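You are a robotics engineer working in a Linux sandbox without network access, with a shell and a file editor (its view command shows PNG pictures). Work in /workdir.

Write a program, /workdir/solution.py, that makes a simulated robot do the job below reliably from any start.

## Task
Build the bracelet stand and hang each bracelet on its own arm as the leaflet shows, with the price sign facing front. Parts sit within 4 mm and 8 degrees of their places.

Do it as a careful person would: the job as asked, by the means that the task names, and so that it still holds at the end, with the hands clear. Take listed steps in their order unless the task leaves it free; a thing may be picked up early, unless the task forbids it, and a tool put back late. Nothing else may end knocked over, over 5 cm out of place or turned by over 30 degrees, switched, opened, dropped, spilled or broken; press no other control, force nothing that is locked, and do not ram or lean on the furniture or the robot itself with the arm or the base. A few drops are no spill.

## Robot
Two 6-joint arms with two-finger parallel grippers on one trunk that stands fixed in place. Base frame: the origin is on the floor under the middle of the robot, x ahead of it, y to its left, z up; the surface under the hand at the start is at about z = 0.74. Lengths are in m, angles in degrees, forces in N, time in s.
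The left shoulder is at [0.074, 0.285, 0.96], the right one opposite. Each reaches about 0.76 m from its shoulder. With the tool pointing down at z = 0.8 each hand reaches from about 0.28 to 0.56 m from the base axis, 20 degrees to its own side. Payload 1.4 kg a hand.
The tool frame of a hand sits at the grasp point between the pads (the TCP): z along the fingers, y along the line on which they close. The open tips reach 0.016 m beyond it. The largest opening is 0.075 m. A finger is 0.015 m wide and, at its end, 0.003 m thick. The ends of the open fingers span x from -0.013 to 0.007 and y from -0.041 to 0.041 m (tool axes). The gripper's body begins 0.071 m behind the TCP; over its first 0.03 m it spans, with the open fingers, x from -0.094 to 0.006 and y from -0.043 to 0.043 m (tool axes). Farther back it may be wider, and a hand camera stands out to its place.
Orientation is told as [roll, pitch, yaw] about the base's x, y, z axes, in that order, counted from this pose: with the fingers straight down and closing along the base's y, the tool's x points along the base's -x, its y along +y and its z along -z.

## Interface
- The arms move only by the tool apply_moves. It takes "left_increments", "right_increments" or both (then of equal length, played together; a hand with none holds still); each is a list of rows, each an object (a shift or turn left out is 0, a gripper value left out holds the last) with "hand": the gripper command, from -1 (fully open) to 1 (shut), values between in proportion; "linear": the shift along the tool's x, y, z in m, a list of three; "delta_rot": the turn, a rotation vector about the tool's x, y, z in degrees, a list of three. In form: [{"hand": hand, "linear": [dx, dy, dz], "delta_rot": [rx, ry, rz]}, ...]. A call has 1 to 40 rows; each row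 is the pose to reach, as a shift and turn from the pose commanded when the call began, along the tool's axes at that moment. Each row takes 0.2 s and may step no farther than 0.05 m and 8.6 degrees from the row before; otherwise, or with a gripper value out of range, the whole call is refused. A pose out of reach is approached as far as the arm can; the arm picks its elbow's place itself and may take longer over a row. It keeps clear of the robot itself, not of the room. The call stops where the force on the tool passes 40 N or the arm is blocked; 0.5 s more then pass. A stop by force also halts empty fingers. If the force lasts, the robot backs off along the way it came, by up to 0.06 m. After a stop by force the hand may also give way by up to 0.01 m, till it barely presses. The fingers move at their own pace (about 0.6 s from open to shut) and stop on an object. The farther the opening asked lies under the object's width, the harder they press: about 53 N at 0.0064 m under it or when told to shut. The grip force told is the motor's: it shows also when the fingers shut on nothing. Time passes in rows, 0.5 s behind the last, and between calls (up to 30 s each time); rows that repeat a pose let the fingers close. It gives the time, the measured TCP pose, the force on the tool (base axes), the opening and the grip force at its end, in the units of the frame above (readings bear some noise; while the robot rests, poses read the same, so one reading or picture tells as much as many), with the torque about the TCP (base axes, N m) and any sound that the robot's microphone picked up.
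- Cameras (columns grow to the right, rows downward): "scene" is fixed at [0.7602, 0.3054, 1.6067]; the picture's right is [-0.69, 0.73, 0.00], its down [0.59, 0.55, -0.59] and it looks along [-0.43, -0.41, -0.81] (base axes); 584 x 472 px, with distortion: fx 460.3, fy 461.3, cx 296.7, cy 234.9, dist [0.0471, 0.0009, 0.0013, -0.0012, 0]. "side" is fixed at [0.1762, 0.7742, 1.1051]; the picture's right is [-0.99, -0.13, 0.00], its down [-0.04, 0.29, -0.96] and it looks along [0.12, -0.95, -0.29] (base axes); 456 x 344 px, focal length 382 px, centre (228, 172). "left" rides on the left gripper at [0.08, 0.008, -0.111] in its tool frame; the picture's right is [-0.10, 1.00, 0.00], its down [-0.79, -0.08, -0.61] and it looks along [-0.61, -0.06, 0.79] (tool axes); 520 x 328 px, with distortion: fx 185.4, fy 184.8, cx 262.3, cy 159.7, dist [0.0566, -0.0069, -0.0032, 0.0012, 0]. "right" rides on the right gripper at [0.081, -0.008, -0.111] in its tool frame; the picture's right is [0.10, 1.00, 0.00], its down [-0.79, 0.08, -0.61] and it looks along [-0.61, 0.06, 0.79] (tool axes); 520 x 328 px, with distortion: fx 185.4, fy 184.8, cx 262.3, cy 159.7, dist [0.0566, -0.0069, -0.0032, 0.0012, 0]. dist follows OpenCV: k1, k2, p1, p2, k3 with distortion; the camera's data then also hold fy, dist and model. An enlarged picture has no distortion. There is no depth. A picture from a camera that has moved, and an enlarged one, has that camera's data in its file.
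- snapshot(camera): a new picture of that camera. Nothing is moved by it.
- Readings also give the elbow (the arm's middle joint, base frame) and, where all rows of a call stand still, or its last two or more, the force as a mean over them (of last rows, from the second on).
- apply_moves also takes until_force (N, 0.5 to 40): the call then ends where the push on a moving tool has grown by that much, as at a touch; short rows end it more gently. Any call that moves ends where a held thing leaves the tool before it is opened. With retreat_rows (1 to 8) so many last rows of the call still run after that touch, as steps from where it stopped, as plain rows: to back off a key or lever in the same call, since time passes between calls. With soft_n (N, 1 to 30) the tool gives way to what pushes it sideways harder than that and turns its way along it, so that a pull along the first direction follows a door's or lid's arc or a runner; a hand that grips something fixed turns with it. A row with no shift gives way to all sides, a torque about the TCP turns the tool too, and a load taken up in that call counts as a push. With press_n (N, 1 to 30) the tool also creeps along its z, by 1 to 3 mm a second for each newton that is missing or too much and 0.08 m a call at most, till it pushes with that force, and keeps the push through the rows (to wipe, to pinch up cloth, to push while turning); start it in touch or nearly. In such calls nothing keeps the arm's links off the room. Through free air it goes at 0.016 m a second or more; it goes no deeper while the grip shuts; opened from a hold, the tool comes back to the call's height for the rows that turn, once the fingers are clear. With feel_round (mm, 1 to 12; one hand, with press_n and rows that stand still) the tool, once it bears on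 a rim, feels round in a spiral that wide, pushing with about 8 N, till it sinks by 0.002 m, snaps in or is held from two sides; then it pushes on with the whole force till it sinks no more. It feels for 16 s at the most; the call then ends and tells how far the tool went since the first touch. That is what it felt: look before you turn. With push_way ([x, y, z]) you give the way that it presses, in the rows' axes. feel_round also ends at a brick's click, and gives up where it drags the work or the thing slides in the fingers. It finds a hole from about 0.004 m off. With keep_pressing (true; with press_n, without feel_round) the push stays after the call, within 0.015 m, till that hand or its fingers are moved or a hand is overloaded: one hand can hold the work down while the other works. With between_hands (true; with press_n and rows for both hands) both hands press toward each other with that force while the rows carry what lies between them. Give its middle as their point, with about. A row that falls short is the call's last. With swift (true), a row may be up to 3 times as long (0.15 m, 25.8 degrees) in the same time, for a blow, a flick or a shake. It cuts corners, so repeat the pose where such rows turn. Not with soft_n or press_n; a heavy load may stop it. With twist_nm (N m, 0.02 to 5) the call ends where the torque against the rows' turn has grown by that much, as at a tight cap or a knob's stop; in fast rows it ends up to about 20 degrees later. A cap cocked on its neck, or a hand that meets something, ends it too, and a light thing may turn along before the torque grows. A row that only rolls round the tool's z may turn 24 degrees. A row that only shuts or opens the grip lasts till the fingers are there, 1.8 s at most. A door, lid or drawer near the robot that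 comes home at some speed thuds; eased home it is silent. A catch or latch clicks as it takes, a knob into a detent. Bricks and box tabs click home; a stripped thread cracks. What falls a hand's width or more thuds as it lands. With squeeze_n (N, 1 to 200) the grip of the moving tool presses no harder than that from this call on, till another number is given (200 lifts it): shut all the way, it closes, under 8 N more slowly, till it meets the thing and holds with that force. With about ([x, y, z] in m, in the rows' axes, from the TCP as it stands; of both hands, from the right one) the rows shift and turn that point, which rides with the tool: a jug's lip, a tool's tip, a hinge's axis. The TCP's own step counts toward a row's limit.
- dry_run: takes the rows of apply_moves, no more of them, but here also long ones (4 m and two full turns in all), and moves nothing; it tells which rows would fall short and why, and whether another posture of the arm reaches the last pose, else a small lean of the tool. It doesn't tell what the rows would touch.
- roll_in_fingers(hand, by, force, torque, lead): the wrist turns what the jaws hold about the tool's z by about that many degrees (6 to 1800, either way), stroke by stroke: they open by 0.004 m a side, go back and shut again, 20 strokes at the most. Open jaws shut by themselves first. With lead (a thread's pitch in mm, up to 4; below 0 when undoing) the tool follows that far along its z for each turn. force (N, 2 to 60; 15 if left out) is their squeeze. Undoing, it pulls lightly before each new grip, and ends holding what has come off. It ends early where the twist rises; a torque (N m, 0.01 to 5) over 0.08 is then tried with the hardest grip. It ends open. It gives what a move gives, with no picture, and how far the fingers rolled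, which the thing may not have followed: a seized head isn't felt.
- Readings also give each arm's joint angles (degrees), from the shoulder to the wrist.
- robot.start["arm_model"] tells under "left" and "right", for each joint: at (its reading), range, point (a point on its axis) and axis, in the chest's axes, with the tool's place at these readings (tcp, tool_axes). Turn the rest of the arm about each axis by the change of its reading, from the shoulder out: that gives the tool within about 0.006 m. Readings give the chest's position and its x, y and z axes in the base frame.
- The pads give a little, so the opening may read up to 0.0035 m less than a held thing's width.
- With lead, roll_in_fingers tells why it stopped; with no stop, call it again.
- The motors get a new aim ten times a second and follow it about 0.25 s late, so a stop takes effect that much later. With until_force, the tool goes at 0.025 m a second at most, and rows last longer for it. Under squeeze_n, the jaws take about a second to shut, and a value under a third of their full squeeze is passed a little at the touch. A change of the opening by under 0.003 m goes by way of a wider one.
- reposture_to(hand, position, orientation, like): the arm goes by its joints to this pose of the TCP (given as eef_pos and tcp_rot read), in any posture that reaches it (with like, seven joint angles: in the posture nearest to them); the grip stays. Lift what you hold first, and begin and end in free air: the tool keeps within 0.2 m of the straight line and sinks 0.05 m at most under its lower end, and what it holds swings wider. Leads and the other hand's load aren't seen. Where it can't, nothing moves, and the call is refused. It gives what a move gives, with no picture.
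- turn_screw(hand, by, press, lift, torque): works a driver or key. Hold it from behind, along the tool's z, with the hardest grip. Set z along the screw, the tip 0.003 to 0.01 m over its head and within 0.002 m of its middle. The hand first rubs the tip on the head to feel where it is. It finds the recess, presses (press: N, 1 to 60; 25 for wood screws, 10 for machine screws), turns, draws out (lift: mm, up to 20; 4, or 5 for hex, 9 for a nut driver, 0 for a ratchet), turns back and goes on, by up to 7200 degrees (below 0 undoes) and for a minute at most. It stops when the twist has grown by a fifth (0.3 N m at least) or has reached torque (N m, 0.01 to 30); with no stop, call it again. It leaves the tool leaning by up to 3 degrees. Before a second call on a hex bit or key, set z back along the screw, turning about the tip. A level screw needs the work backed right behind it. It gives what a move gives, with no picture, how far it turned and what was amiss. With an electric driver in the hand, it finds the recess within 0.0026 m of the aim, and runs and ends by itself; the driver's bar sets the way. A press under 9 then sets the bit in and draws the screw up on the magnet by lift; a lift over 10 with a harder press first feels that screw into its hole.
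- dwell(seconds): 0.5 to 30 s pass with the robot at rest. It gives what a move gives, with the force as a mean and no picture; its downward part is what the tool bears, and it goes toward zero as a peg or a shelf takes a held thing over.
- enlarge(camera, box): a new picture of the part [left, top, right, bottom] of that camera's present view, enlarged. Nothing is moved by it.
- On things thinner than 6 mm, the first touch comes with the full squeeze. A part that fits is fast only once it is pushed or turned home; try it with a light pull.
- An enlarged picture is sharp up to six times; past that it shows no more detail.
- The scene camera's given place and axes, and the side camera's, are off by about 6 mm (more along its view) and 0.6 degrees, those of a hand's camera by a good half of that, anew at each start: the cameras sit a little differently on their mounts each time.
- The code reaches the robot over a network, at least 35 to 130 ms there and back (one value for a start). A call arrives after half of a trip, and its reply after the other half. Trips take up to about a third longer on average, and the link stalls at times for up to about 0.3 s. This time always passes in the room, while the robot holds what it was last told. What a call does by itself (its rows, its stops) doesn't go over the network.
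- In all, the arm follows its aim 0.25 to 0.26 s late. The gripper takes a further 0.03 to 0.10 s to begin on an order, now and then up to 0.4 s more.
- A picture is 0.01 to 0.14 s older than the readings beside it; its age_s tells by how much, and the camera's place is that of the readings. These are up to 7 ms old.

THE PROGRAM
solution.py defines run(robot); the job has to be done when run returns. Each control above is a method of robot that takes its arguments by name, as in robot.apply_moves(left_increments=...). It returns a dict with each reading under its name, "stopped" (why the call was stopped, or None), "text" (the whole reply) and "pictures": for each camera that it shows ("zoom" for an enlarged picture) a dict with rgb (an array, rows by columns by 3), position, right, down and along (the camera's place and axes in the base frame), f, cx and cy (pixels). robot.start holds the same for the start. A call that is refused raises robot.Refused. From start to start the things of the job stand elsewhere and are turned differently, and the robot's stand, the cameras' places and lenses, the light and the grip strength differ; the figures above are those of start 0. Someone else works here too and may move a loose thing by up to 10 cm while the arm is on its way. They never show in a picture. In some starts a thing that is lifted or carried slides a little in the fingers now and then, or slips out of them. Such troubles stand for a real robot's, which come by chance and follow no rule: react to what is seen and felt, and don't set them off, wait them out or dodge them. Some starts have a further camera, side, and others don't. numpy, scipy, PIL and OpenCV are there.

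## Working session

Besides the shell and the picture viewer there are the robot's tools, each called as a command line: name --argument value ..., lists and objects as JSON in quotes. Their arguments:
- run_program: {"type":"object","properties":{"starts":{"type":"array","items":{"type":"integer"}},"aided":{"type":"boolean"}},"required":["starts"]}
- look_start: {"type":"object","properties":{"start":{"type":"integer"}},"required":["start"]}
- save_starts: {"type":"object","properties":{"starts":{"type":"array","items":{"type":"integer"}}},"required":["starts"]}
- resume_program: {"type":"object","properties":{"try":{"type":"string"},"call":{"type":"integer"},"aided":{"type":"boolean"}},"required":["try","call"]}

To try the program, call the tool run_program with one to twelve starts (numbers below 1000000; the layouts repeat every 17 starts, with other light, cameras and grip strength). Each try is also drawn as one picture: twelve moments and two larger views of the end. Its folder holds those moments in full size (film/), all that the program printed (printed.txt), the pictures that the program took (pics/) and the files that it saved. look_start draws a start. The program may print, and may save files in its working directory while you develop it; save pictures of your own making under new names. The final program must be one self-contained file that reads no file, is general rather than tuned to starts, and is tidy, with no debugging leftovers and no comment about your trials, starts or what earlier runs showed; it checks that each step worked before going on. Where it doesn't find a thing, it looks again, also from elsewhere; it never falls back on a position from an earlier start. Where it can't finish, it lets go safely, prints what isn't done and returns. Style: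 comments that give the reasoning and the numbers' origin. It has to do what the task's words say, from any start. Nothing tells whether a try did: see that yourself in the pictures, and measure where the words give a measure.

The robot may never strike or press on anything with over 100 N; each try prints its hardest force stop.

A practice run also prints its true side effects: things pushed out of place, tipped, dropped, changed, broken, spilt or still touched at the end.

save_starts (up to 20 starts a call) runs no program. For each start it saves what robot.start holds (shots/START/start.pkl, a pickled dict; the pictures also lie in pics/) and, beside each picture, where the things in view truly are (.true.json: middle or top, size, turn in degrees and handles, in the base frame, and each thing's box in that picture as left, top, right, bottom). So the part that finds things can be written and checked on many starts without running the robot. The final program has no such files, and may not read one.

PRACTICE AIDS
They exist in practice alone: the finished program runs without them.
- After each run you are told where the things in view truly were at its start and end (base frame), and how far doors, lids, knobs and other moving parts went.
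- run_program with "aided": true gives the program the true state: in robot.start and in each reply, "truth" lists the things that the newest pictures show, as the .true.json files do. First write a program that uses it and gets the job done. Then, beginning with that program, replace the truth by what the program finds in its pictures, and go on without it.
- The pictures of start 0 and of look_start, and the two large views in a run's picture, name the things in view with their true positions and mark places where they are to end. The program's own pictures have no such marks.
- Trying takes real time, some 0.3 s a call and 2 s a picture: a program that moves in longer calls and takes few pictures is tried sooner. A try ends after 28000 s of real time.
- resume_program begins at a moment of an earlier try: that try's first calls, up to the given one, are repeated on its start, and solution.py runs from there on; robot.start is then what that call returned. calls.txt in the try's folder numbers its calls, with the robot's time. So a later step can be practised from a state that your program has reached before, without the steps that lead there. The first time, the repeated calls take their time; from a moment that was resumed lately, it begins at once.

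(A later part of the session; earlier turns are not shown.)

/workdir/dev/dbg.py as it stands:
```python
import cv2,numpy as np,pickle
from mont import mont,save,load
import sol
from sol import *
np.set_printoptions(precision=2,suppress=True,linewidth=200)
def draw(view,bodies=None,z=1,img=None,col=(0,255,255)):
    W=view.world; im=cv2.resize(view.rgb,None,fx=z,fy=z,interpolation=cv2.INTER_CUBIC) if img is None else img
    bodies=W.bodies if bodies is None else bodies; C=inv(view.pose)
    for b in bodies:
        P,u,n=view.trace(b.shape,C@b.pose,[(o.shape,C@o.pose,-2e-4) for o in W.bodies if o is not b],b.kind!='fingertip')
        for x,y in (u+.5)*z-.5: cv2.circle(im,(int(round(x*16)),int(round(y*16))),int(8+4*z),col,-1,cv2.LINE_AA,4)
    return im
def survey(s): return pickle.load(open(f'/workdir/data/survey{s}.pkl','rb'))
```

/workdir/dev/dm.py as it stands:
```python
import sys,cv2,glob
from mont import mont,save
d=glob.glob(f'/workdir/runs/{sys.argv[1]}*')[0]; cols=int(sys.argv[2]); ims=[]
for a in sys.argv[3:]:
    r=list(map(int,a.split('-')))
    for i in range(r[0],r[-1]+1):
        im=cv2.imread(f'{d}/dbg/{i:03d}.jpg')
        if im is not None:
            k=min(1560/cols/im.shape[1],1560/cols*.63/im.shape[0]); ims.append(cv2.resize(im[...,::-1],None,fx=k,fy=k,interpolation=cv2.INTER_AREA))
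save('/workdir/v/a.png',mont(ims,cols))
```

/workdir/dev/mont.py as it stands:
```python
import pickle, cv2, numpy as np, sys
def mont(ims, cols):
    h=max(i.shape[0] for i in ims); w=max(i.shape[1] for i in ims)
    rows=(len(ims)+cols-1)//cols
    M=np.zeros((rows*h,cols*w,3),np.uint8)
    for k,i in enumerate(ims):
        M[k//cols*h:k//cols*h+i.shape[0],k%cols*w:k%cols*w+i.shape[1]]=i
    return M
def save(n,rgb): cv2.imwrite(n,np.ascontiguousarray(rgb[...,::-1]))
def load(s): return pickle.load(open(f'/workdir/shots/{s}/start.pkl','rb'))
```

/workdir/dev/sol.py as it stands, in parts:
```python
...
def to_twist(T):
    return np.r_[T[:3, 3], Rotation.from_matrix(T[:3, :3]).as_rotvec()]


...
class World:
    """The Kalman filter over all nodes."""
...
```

run_program --starts '[3,4]'

```text
start 3: the program ran to its end; ended at 168 s after 63 calls; force stops 0; side effects: w stand post tall is still touched; picture: runs/018_start3/film.png
truly, at the start (base frame, m): stand base middle [0.349, -0.124, 0.753], turned -96.0 degrees; short post middle [0.666, -0.324, 0.785], turned -137.0 degrees; linen bracelet bar middle [0.399, 0.131, 0.756], turned -90.0 degrees; medium post middle [0.469, -0.301, 0.818], turned -97.0 degrees; linen bracelet bar middle [0.451, 0.212, 0.756], turned 92.0 degrees; tall post middle [0.451, -0.44, 0.846], turned -97.0 degrees; linen bracelet bar middle [0.517, 0.218, 0.756], turned -88.0 degrees; red stone bracelet middle [0.258, -0.402, 0.786], turned -87.0 degrees; orange stone bracelet middle [0.268, 0.095, 0.786], turned -80.0 degrees; green stone bracelet middle [0.259, 0.149, 0.786], turned -80.0 degrees; black stone bracelet middle [0.253, -0.292, 0.786], turned -87.0 degrees; blue stone bracelet middle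 [0.255, -0.347, 0.786], turned -87.0 degrees; pink stone bracelet middle [0.278, 0.038, 0.786], turned -80.0 degrees; bracelet price sign middle [0.398, -0.322, 0.779], turned -97.0 degrees; ring cone middle [0.595, -0.289, 0.776], turned -142.0 degrees; bracelet holder middle [0.268, 0.094, 0.754], turned -80.0 degrees
truly, at the end (base frame, m): stand base middle [0.349, -0.124, 0.753], turned -96.0 degrees; short post middle [0.666, -0.324, 0.785], turned -137.0 degrees; linen bracelet bar middle [0.399, 0.131, 0.756], turned -90.0 degrees; medium post middle [0.469, -0.301, 0.818], turned -97.0 degrees; linen bracelet bar middle [0.451, 0.212, 0.756], turned 92.0 degrees; tall post middle [0.448, -0.136, 0.876], turned -97.0 degrees; linen bracelet bar middle [0.517, 0.218, 0.756], turned -88.0 degrees; red stone bracelet middle [0.258, -0.402, 0.786], turned -87.0 degrees; orange stone bracelet middle [0.268, 0.095, 0.786], turned -80.0 degrees; green stone bracelet middle [0.259, 0.149, 0.786], turned -80.0 degrees; black stone bracelet middle [0.253, -0.292, 0.786], turned -87.0 degrees; blue stone bracelet middle [0.255, -0.347, 0.786], turned -87.0 degrees; pink stone bracelet middle [0.278, 0.038, 0.786], turned -80.0 degrees; bracelet price sign middle [0.397, -0.322, 0.779], turned -97.0 degrees; ring cone middle [0.595, -0.289, 0.776], turned -142.0 degrees; parts block middle [0.426, -0.371, 0.752], turned -97.0 degrees
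  creep [-0.09 -0.37 -0.26  0.04 -0.05  0.02]
  creep [ 0.53  0.2   0.11 -0.06  0.04  0.03]
  creep [ 0.24  0.28 -0.22 -0.03 -0.11  0.01]
  creep [ 0.22  0.57 -0.14 -0.06 -0.02  0.01]
  creep [ 0.44  0.22 -0.2   0.01 -0.01  0.02]
  creep [-0.05  0.2  -0.34 -0.03 -0.03 -0.01]
  creep [-0.01 -0.53 -0.02  0.06  0.01  0.04]
  creep [ 0.14  0.52  0.27 -0.03  0.02  0.  ]
  creep [ 0.08  0.62 -0.18 -0.05  0.    0.  ]
  p1 c35 scene f510 base True 0.99/196 moved 13.5/0.2; rack True 0.97/172 moved 13.2/0.2
  p2 c36 side f473 base True 0.95/39 moved 17.1/0.6; rack True 1.00/47 moved 18.0/0.6
{'leaflet': np.float64(0.79), 'blue': np.float64(0.74)}
checkpoint 36 t 92.1
pick c36 t92 cpu9 right cost 0.0 at [ 71.73   0.   126.39] tall post
  p3 c38 right f191 tall post True 0.98/93 moved 3.7/0.7; rack True 0.93/127 moved 3.9/0.6
  p4 c40 right f285 tall post True 0.99/172 moved 2.8/0.6
  slide c41 miss [ 0.61 -0.5   0.33] 0.2 deg F [-0.8  0.3  0.3] w 38.3
  p5 c42 right f263 tall post True 0.95/167 moved 1.2/0.1
  slide c43 miss [0.37 0.53 0.49] 0.4 deg F [-0.6  0.4  0.2] w 38.3
  slide c45 miss [-5.64  2.14 -8.63] 1.0 deg F [-0.9  1.1 -0.4] w 23.2
  creep [-0.08 -0.25 -0.39  0.02  0.02  0.06]
  p6 c46 right f241 tall post True 1.00/138 moved 0.7/0.5
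plug c46 t124 cpu10 right cost 0.0 at [ 72.99   0.69 126.01] tall post
  p7 c49 right f241 tall post True 1.00/141 moved 0.2/0.3
  p8 c50 right f191 base True 1.00/194 moved 2.3/0.3; tall post True 1.00/110 moved 0.1/0.1
  p9 c52 right f1084 tall post True 0.98/235 moved 0.7/1.3; base True 0.95/175 moved 1.1/0.1
  p10 c53 scene f2990 tall post True 0.99/221 moved 2.4/0.8; base True 0.72/358 moved 0.7/0.3
  slide c54 miss [-2.27 -0.71  6.52] 0.4 deg F [-0.6  0.8  6.4] w 23.2
  slide c55 miss [-4.55 -1.52 -5.75] 1.0 deg F [ 0.3 -1.4 -1.1] w 23.2
  slide c56 miss [-3.03 -1.43  6.26] 0.5 deg F [-1.4  1.1  5.1] w 23.2
  slide c57 miss [-2.09 -0.95 -2.23] 0.7 deg F [ 0.3  0.5 -1.2] w 23.2
  slide c58 miss [-0.48 -1.85  6.59] 0.6 deg F [0.3 0.  6.3] w 23.2
  slide c59 miss [-3.27 -1.47 -5.35] 0.9 deg F [-0.1  0.9 -0.4] w 23.2
  slide c60 miss [ 1.15 -0.48  5.77] 0.4 deg F [ 0.  -0.3  6.7] w 23.2
  slide c61 miss [-1.4  -0.07 -2.37] 0.4 deg F [ 0.7  0.3 -1.7] w 23.2
  slide c62 miss [ 1.95 -0.47  5.64] 0.5 deg F [-1.4 -0.2  6.1] w 23.2
  slide c63 miss [-1.03 -0.98 -3.4 ] 0.5 deg F [ 0.8  0.8 -1.3] w 23.2
TROUBLE the tall post does not enter its joint

start 4: the program ran to its end; ended at 368 s after 170 calls; force stops 0; side effects: w stand post short is still touched; picture: runs/018_start4/film.png
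truly, at the start (base frame, m): stand base middle [0.373, -0.04, 0.753], turned -98.0 degrees; short post middle [0.592, -0.12, 0.785], turned 94.0 degrees; linen bracelet bar middle [0.423, 0.193, 0.756], turned -88.0 degrees; medium post middle [0.553, -0.271, 0.818], turned -103.0 degrees; linen bracelet bar middle [0.492, 0.222, 0.756], turned -82.0 degrees; tall post middle [0.521, -0.407, 0.846], turned -103.0 degrees; linen bracelet bar middle [0.591, 0.087, 0.756], turned -88.0 degrees; red stone bracelet middle [0.336, -0.367, 0.786], turned -68.0 degrees; orange stone bracelet middle [0.319, 0.223, 0.786], turned -70.0 degrees; green stone bracelet middle [0.3, 0.275, 0.786], turned -70.0 degrees; black stone bracelet middle [0.294, -0.265, 0.786], turned -68.0 degrees; blue stone bracelet middle [0.315, -0.316, 0.786], turned -68.0 degrees; pink stone bracelet middle [0.338, 0.169, 0.786], turned -70.0 degrees; bracelet price sign middle [0.48, -0.284, 0.779], turned -103.0 degrees; ring cone middle [0.64, -0.279, 0.776], turned 77.0 degrees; bracelet holder middle [0.319, 0.222, 0.754], turned -70.0 degrees
truly, at the end (base frame, m): stand base middle [0.373, -0.04, 0.753], turned -98.0 degrees; short post middle [0.325, -0.032, 0.824], turned 82.0 degrees; linen bracelet bar middle [0.423, 0.193, 0.756], turned -88.0 degrees; medium post middle [0.427, 0.009, 0.778], turned -84.0 degrees; linen bracelet bar middle [0.492, 0.222, 0.756], turned -82.0 degrees; tall post middle [0.428, -0.051, 0.778], turned -57.0 degrees; linen bracelet bar middle [0.591, 0.087, 0.756], turned -88.0 degrees; red stone bracelet middle [0.336, -0.367, 0.786], turned -68.0 degrees; orange stone bracelet middle [0.319, 0.223, 0.786], turned -70.0 degrees; green stone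 bracelet middle [0.3, 0.275, 0.786], turned -70.0 degrees; black stone bracelet middle [0.294, -0.265, 0.786], turned -68.0 degrees; blue stone bracelet middle [0.315, -0.316, 0.786], turned -68.0 degrees; pink stone bracelet middle [0.338, 0.169, 0.786], turned -70.0 degrees; bracelet price sign middle [0.48, -0.284, 0.779], turned -103.0 degrees; ring cone middle [0.64, -0.279, 0.776], turned 77.0 degrees; bracelet holder middle [0.319, 0.222, 0.754], turned -70.0 degrees
alse 0.00/0 moved 0.0/0.0; base False 0.00/0 moved 0.0/0.0
  DONE medium post [0. 0. 0. 0. 0. 0.]
checkpoint 139 t 292.5
pick c139 t292 cpu17 right cost 0.1 at [32.39  0.   55.36] short post
  creep [-0.02  0.21 -0.53  0.   -0.06  0.05]
  p61 c142 right f191 short post True 0.94/65 moved 5.0/1.1; base True 0.81/130 moved 4.7/0.7
  creep [ 0.07  0.5  -0.61  0.   -0.   -0.03]
  p62 c144 right f423 short post True 0.98/196 moved 1.5/0.5
  slide c145 miss [-1.36  2.14 -3.  ] 0.5 deg F [ 0.3 -0.1 -0.5] w 37.2
  creep [ 0.09  0.15 -0.34 -0.02 -0.06  0.01]
  p63 c146 right f395 short post True 0.98/193 moved 2.9/0.3
  slide c147 miss [ 0.68  1.47 -0.47] 0.6 deg F [ 0.  -0.2 -0.5] w 37.2
  slide c149 miss [-2.35 -0.74 -6.06] 0.5 deg F [ 1.3  0.3 -0.9] w 23.1
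  creep [ 0.02  0.12 -0.36  0.01 -0.03 -0.04]
  p64 c150 right f394 short post True 0.98/178 moved 1.9/0.9
plug c150 t322 cpu17 right cost 0.1 at [34.73  0.23 53.2 ] short post
  creep [ 0.13  0.03 -0.55  0.02 -0.05 -0.  ]
  p65 c153 right f391 short post True 0.97/178 moved 0.1/0.3
  creep [ 0.13  0.05 -0.56  0.01 -0.05 -0.  ]
  p66 c154 right f191 base True 0.96/135 moved 2.6/0.3; short post True 0.92/88 moved 0.1/0.1
  creep [-0.05  0.16 -0.57 -0.04 -0.01 -0.03]
  p67 c156 right f749 short post True 0.97/152 moved 0.2/0.3; base True 0.84/37 moved 1.0/0.1
  p68 c157 scene f2827 short post True 0.99/113 moved 0.8/0.2; base True 0.78/338 moved 0.5/0.0
  p69 c158 side f2835 short post False 0.00/0 moved 0.0/0.0; base False 0.00/0 moved 0.0/0.0
  slide c159 miss [-2.39 -3.64  7.08] 0.7 deg F [-3.  -0.1  6. ] w 23.1
  slide c160 miss [1.08 3.57 2.95] 0.6 deg F [-0.1  1.2 -0.2] w 23.1
  creep [-0.14  0.27 -0.48  0.07 -0.1   0.02]
  p70 c161 right f717 short post True 1.00/117 moved 0.2/0.2; base True 0.97/59 moved 0.9/0.2
  p71 c162 scene f2827 short post True 0.97/114 moved 0.7/0.2; base True 0.76/343 moved 0.3/0.0
  slide c163 miss [-0.65 -1.27  6.87] 0.7 deg F [-1.3 -1.4  6.5] w 23.1
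  slide c164 miss [0.77 0.62 1.97] 0.1 deg F [-0.3  1.   0. ] w 23.1
  slide c165 miss [-1.06 -2.25  6.67] 0.3 deg F [-1.8 -0.3  8. ] w 23.1
  slide c166 miss [1.6  2.11 1.  ] 0.2 deg F [0.8 1.1 0.4] w 23.1
  slide c167 miss [ 1.36 -0.87  5.85] 0.4 deg F [-1.5  0.   7.2] w 23.1
  slide c168 miss [1.04 0.17 1.05] 0.2 deg F [-0.3 -0.1 -0.1] w 23.1
  slide c169 miss [2.26 0.31 5.24] 0.6 deg F [-0.8 -1.5  6.7] w 23.1
  slide c170 miss [-0.68  0.42  0.35] 0.2 deg F [ 0.2 -0.4 -0.6] w 23.1
TROUBLE the short post does not enter its joint
```

```bash
cd /workdir; grep -v creep runs/018_start4/printed.txt | head -90 | cut -c1-170; cd dev; python dm.py 018_start3 2 9-10
```

```text
  p1 c35 scene f478 base True 1.00/180 moved 25.1/0.5; rack True 0.94/101 moved 25.9/0.5
  p2 c36 side f473 base True 0.86/43 moved 17.8/0.5; rack True 0.93/60 moved 17.1/0.5
{'pink': np.float64(0.67), 'green': np.float64(0.78), 'orange': np.float64(0.77), 'sign': np.float64(0.7)}
checkpoint 36 t 90.0
pick c36 t90 cpu9 right cost 0.0 at [ 71.73   0.   126.39] tall post
  p3 c38 right f191 tall post True 0.93/82 moved 2.3/0.4; rack True 0.97/75 moved 2.1/0.2
  p4 c40 right f284 tall post True 0.90/158 moved 1.0/0.2
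  slide c41 miss [-0.35  0.7   0.83] 0.1 deg F [ 0.   0.8 -0.6] w 37.8
  p5 c42 right f261 tall post True 0.93/160 moved 1.4/0.2
  slide c43 miss [-0.84 -0.72 -0.04] 0.2 deg F [-1.9  1.3  0.3] w 37.8
  slide c45 miss [-4.7   0.96 -8.07] 1.2 deg F [ 0.3 -0.3 -0.9] w 23.3
  p6 c46 right f237 tall post True 0.98/125 moved 6.3/1.9
plug c46 t121 cpu11 right cost 0.0 at [ 65.94   1.13 129.19] tall post
  p7 c48 right f242 tall post True 0.83/131 moved 4.4/3.1
  p8 c49 right f191 base True 0.98/190 moved 5.4/0.6; tall post True 0.83/104 moved 0.2/0.3
  p9 c51 right f938 tall post False 0.00/0 moved 0.0/0.0; base True 0.84/182 moved 1.2/0.3
  p10 c52 scene f2829 tall post False 0.00/0 moved 0.5/0.1; base True 0.73/453 moved 0.6/0.2
  p11 c53 side f2835 tall post True 0.79/124 moved 5.3/0.6; base True 0.72/224 moved 4.3/0.3
go_and_see c53 t133 cpu11 left tall post base
  p12 c55 left f191 base True 0.86/206 moved 0.6/0.4; tall post True 0.81/159 moved 1.6/0.9
  p13 c56 left f714 tall post False 0.00/0 moved 0.7/0.2; base True 0.66/395 moved 1.2/0.5
  slide c57 miss [40.46  0.19 31.08] 6.6 deg F [ 1.9 -2.2  9.6] w 23.3
  slide c58 miss [24.92  3.5  12.74] 4.2 deg F [ 0.8 -1.1  1.7] w 23.3
  p14 c59 right f1133 tall post False 0.00/0 moved 0.0/0.0; base True 0.66/198 moved 0.8/0.1
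  p15 c60 scene f2829 tall post False 0.00/0 moved 0.3/0.0; base True 0.70/290 moved 0.3/0.0
  p16 c61 side f2803 tall post False 0.00/0 moved 0.2/0.0; base True 0.70/225 moved 0.3/0.1
  p17 c62 left f706 tall post False 0.00/0 moved 0.0/0.0; base False 0.00/0 moved 0.0/0.0
go_and_see c62 t150 cpu12 left tall post base
  p18 c64 left f191 base True 0.94/274 moved 2.7/0.2; tall post False 0.00/0 moved 2.9/0.2
  p19 c65 left f1001 tall post False 0.00/0 moved 0.6/0.1; base True 0.84/177 moved 0.5/0.1
  slide c66 miss [36.39  5.02 27.54] 6.3 deg F [ 1.8 -0.9  7. ] w 23.3
  slide c67 miss [17.3   8.46  5.21] 2.9 deg F [ 1.3 -0.5  1.8] w 23.3
  p20 c68 right f1096 tall post False 0.00/0 moved 0.0/0.0; base False 0.00/0 moved 0.0/0.0
  p21 c69 scene f2829 tall post False 0.00/0 moved 0.2/0.0; base True 0.73/419 moved 0.1/0.0
  p22 c70 side f2803 tall post False 0.00/0 moved 0.2/0.0; base True 0.76/225 moved 0.3/0.0
  p23 c71 left f1001 tall post False 0.00/0 moved 0.1/0.1; base True 0.91/198 moved 0.2/0.1
go_and_see c71 t166 cpu13 left tall post base
  p24 c73 left f191 base True 0.94/311 moved 6.8/0.6; tall post False 0.00/0 moved 6.8/0.6
  p25 c74 left f731 tall post False 0.00/0 moved 1.0/0.1; base True 0.89/146 moved 1.0/0.1
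  slide c75 miss [35.78 10.76 15.27] 5.7 deg F [2.6 0.  5.7] w 23.3
  slide c76 miss [-10.56   2.02 -11.44] 2.0 deg F [-0.2 -0.4  0. ] w 23.3
  p26 c77 right f860 tall post False 0.00/0 moved 0.0/0.0; base False 0.00/0 moved 0.0/0.0
  p27 c78 scene f2829 tall post False 0.00/0 moved 0.1/0.0; base True 0.80/406 moved 0.1/0.0
  p28 c79 side f2803 tall post False 0.00/0 moved 0.2/0.0; base True 0.75/202 moved 0.2/0.0
  p29 c80 left f726 tall post False 0.00/0 moved 0.2/0.1; base True 0.96/148 moved 0.3/0.1
go_and_see c80 t179 cpu13 left tall post base
  p30 c82 left f191 base True 0.96/249 moved 5.9/0.5; tall post False 0.00/0 moved 5.2/0.5
  p31 c83 left f701 tall post False 0.00/0 moved 1.8/0.4; base True 0.91/143 moved 1.7/0.4
  slide c84 miss [-6.13 -2.51 -3.19] 1.1 deg F [ 0.7 -0.6  2.5] w 23.3
  slide c85 miss [-0.36 -1.13 -0.86] 0.2 deg F [-0.2 -2.   1.5] w 23.3
  press c86 miss [-21.71  -7.36 -24.35] 4.6 deg
  slide c88 miss [-1.77  0.79 -5.69] 0.8 deg F [ 0.5 -0.9  0.4] w 37.4
  p32 c89 right f191 tall post False 0.00/0 moved 0.3/0.1; base True 0.99/309 moved 0.5/0.1
  p33 c90 right f673 tall post False 0.00/0 moved 0.2/0.1; base True 0.93/151 moved 0.2/0.1
  DONE tall post [0. 0. 0. 0. 0. 0.]
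checkpoint 90 t 202.5
pick c90 t202 cpu14 right cost 0.0 at [68.14 -0.   92.38] medium post
  p34 c93 right f191 medium post True 0.94/88 moved 1.4/1.1; rack True 0.95/96 moved 1.0/0.4
  p35 c95 right f326 medium post True 0.89/143 moved 2.1/0.2
  slide c96 miss [-0.41  1.02 -2.7 ] 0.4 deg F [ 0.4  0.1 -0.9] w 37.4
  p36 c97 right f298 medium post True 0.99/145 moved 2.2/0.5
  slide c98 miss [-0.83  1.   -0.75] 0.4 deg F [-0.8  0.1  0.7] w 37.4
  slide c100 miss [-5.54 -0.55 -6.69] 1.2 deg F [ 1.1  0.4 -0.1] w 23.1
  p37 c101 right f287 medium post True 0.97/169 moved 3.5/0.9
plug c101 t231 cpu14 right cost 0.0 at [66.91 -1.18 89.7 ] medium post
  p38 c103 right f280 medium post True 0.99/177 moved 0.2/0.6
  p39 c104 right f191 base True 0.99/277 moved 0.9/0.2; medium post True 1.00/112 moved 0.1/0.0 !tall post
  p40 c106 right f1062 medium post True 0.90/163 moved 0.3/0.2; base True 0.77/52 moved 1.8/0.2
  p41 c107 scene f2799 medium post False 0.00/0 moved 0.4/0.0; base True 0.72/335 moved 0.4/0.0
  p42 c108 side f2803 medium post False 0.00/0 moved 0.2/0.0; base True 0.68/198 moved 0.2/0.0
go_and_see c108 t243 cpu15 left medium post base
  p43 c110 left f191 base True 0.92/341 moved 4.2/0.3; tall post False 0.00/0 moved 4.4/0.3
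  p44 c111 left f792 medium post True 0.94/127 moved 0.3/0.1; base False 0.00/0 moved 0.2/0.0
  slide c112 miss [22.99 -7.73 30.11] 5.2 deg F [-0.3 -0.6 11.7] w 23.1
  slide c113 miss [-0.1   6.34 -0.69] 1.0 deg F [ 0.6  0.3 -0.9] w 23.1
  p45 c114 right f792 medium post True 0.69/166 moved 0.1/0.1; base True 0.65/60 moved 1.0/0.1
  p46 c115 scene f2799 medium post False 0.00/0 moved 0.2/0.0; base True 0.81/307 moved 0.2/0.0
  p47 c116 side f2803 medium post False 0.00/0 moved 0.4/0.0; base True 0.71/198 moved 0.4/0.0
  p48 c117 left f791 medium post False 0.00/0 moved 0.0/0.0; base False 0.00/0 moved 0.0/0.0
  slide c118 miss [ 9.07  4.08 12.94] 2.2 deg F [-0.1  1.2  7.2] w 23.1
  slide c119 miss [-4.99 -0.36 -4.13] 0.7 deg F [-0.7  0.3 -0.8] w 23.1
  p49 c120 right f733 medium post False 0.00/0 moved 0.0/0.0; base True 0.71/21 moved 0.6/0.1
  p50 c121 scene f2799 medium post False 0.00/0 moved 0.2/0.0; base True 0.81/311 moved 0.2/0.0
  p51 c122 side f2803 medium post False 0.00/0 moved 0.3/0.0; base True 0.68/194 moved 0.3/0.0
  p52 c123 left f798 medium post False 0.00/0 moved 0.0/0.0; base False 0.00/0 moved 0.0/0.0
  slide c124 miss [ 5.72 -1.41 10.77] 1.6 deg F [-1.8 -0.5  6.5] w 23.1
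  slide c125 miss [-4.   -1.47 -3.11] 0.6 deg F [-0.3  0.8 -1.1] w 23.1
  p53 c126 right f744 medium post False 0.00/0 moved 0.0/0.0; base False 0.00/0 moved 0.0/0.0
  p54 c127 scene f2799 medium post False 0.00/0 moved 0.2/0.0; base True 0.83/309 moved 0.2/0.0
  p55 c128 side f2803 medium post False 0.00/0 moved 0.3/0.0; base True 0.68/196 moved 0.3/0.0
```

View /workdir/v/a.png

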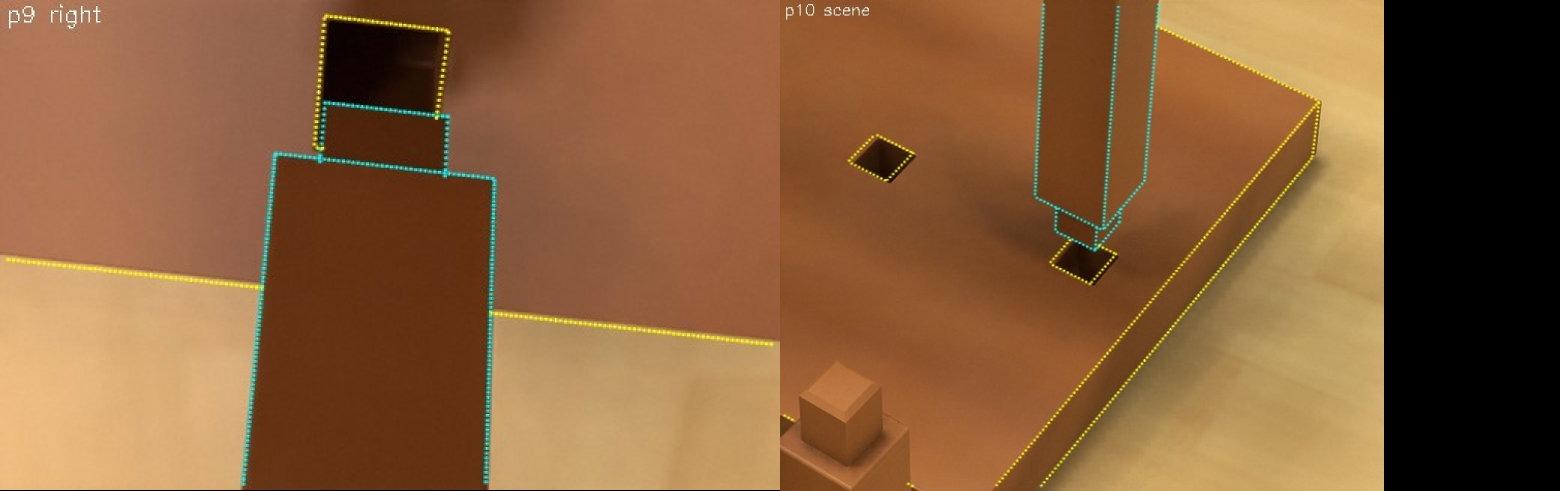

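```bash
cd /workdir/dev; python dm.py 018_start4 3 4-11 13
```

```text
(no output)
```

View /workdir/v/a.png

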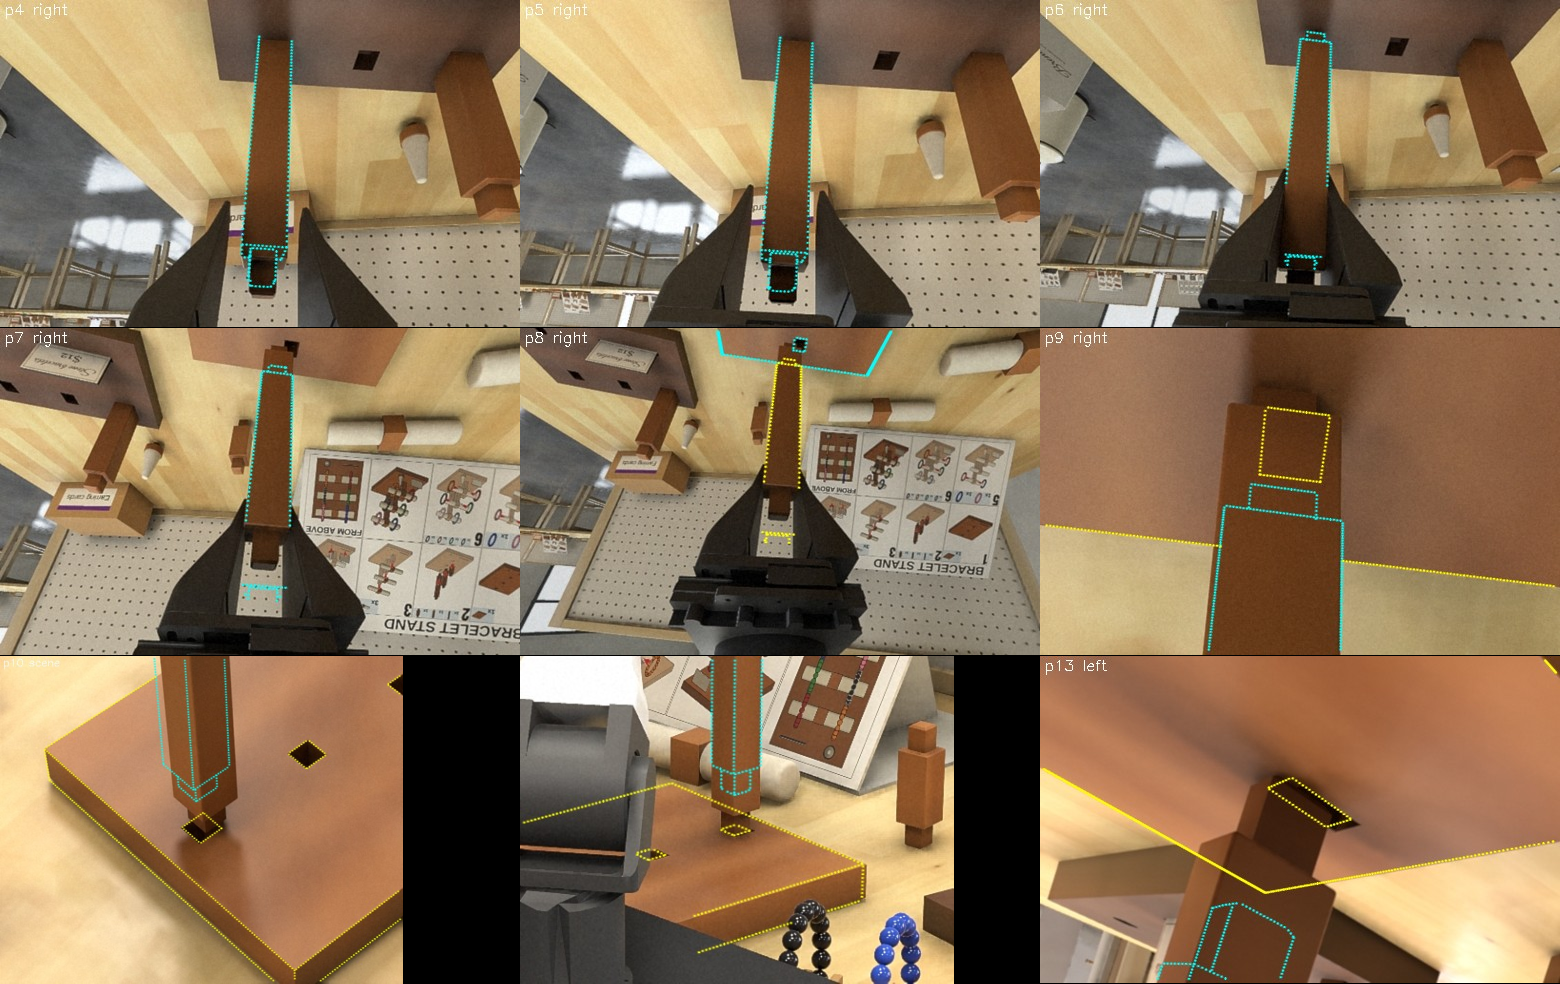

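```bash
cd /workdir/dev; cat > t24.py <<'E'
from dbg import *
np.set_printoptions(precision=5)
for s in (0,1,2,3,4,17,20):
    try: st=load(s)
    except Exception: continue
    W=World(type('R',(),dict(start=st)))
    print(s,to_twist(W.cameras['right'].local)*[1e3,1e3,1e3,57.3,57.3,57.3], st['right_eef_pos'],st['right_tcp_rot'],st['right_joint angles'])
p=st['pictures']['right']; print({k:v for k,v in p.items() if k!='rgb'})
E
python t24.py; sed -n 38,46p ../runs/018_start4/calls.txt | cut -c1-200; ls ../runs/018_start4/pics | head -8
```

```text
0 [  80.39951   -7.3517  -110.30885  -30.60847  -27.87311   81.13102] [0.3454, -0.3282, 0.9617] [0.5, -0.1, 1.2] [-5.0, 12.8, 0.0, 94.5, 72.6, 89.5, -6.2]
1 [  80.45957   -7.49496 -110.4653   -30.48539  -27.63282   81.22592] [0.2979, -0.4007, 0.9585] [-0.3, 1.3, -0.6] [-19.5, 7.2, 0.0, 102.1, 71.9, 90.7, -18.8]
2 [  80.55504   -7.39947 -110.56995  -30.64268  -27.61002   81.17833] [0.2617, -0.0812, 1.0002] [-0.3, -0.5, 0.9] [42.1, 12.6, 0.0, 85.9, 81.3, 90.5, 41.2]
3 [  80.65157   -8.05261 -110.6004   -30.55851  -27.6897    81.05573] [0.2518, -0.4746, 0.9597] [0.0, 0.5, -0.9] [-36.5, 5.3, 0.0, 103.8, 71.3, 90.3, -35.6]
4 [  80.99602   -7.85616 -110.42746  -30.47498  -27.67437   81.07408] [0.2742, -0.4495, 1.0206] [-0.9, 0.4, -0.8] [-29.6, 6.3, 0.0, 88.8, 84.9, 91.0, -28.9]
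17 [  80.04603   -7.23282 -110.3966   -30.5767   -27.79146   81.07225] [0.3433, -0.2838, 0.9618] [0.7, 0.0, 0.3] [2.5, 12.2, 0.0, 95.2, 72.5, 89.3, 2.2]
{'position': array([ 0.2633, -0.2928,  1.0721]), 'right': array([-0.1029,  0.9946,  0.0113]), 'down': array([0.7861, 0.0742, 0.6137]), 'along': array([ 0.6096,  0.072 , -0.7895]), 'f': 185.4, 'cx': 262.3, 'cy': 159.7, 'fy': 184.8, 'dist': array([ 0.0566, -0.0069, -0.0032,  0.0012,  0.    ]), 'model': 'radial', 'age_s': 0.068}
38 105.3 s enlarge
39 110.5 s apply_moves
40 110.5 s enlarge
41 113.2 s apply_moves
42 113.3 s enlarge
43 115.9 s apply_moves
44 117.1 s apply_moves
45 120.9 s apply_moves
46 120.9 s enlarge
000_left.json
000_left.png
000_right.json
000_right.png
000_scene.json
000_scene.png
000_side.json
000_side.png
```

```bash
cd /workdir/dev; ls ../runs/018_start4/pics | grep -n "zoom.png" | sed -n '20,27p' | tr '\n' ' '; python - <<'E'
import cv2,glob,numpy as np
a=cv2.imread('/workdir/runs/018_start4/dbg/010.jpg'); b=cv2.imread('/workdir/runs/018_start3/dbg/010.jpg')
print(a.shape)
def crop(im,x,y,w=130,h=100): return cv2.resize(im[y:y+h,x:x+w],None,fx=4,fy=4,interpolation=cv2.INTER_CUBIC)
row1=np.hstack([crop(a,40,80),crop(a,360,370),crop(a,230,220)]); row2=np.hstack([crop(b,450,70),crop(b,170,370),crop(b,235,185)])
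cv2.imwrite('/workdir/v/a.png',np.vstack([row1,row2]))
E
```

```text
48:061_zoom.png 50:064_zoom.png 52:065_zoom.png 54:067_zoom.png 56:068_zoom.png 58:069_zoom.png 60:072_zoom.png 62:073_zoom.png (475, 584, 3)
```

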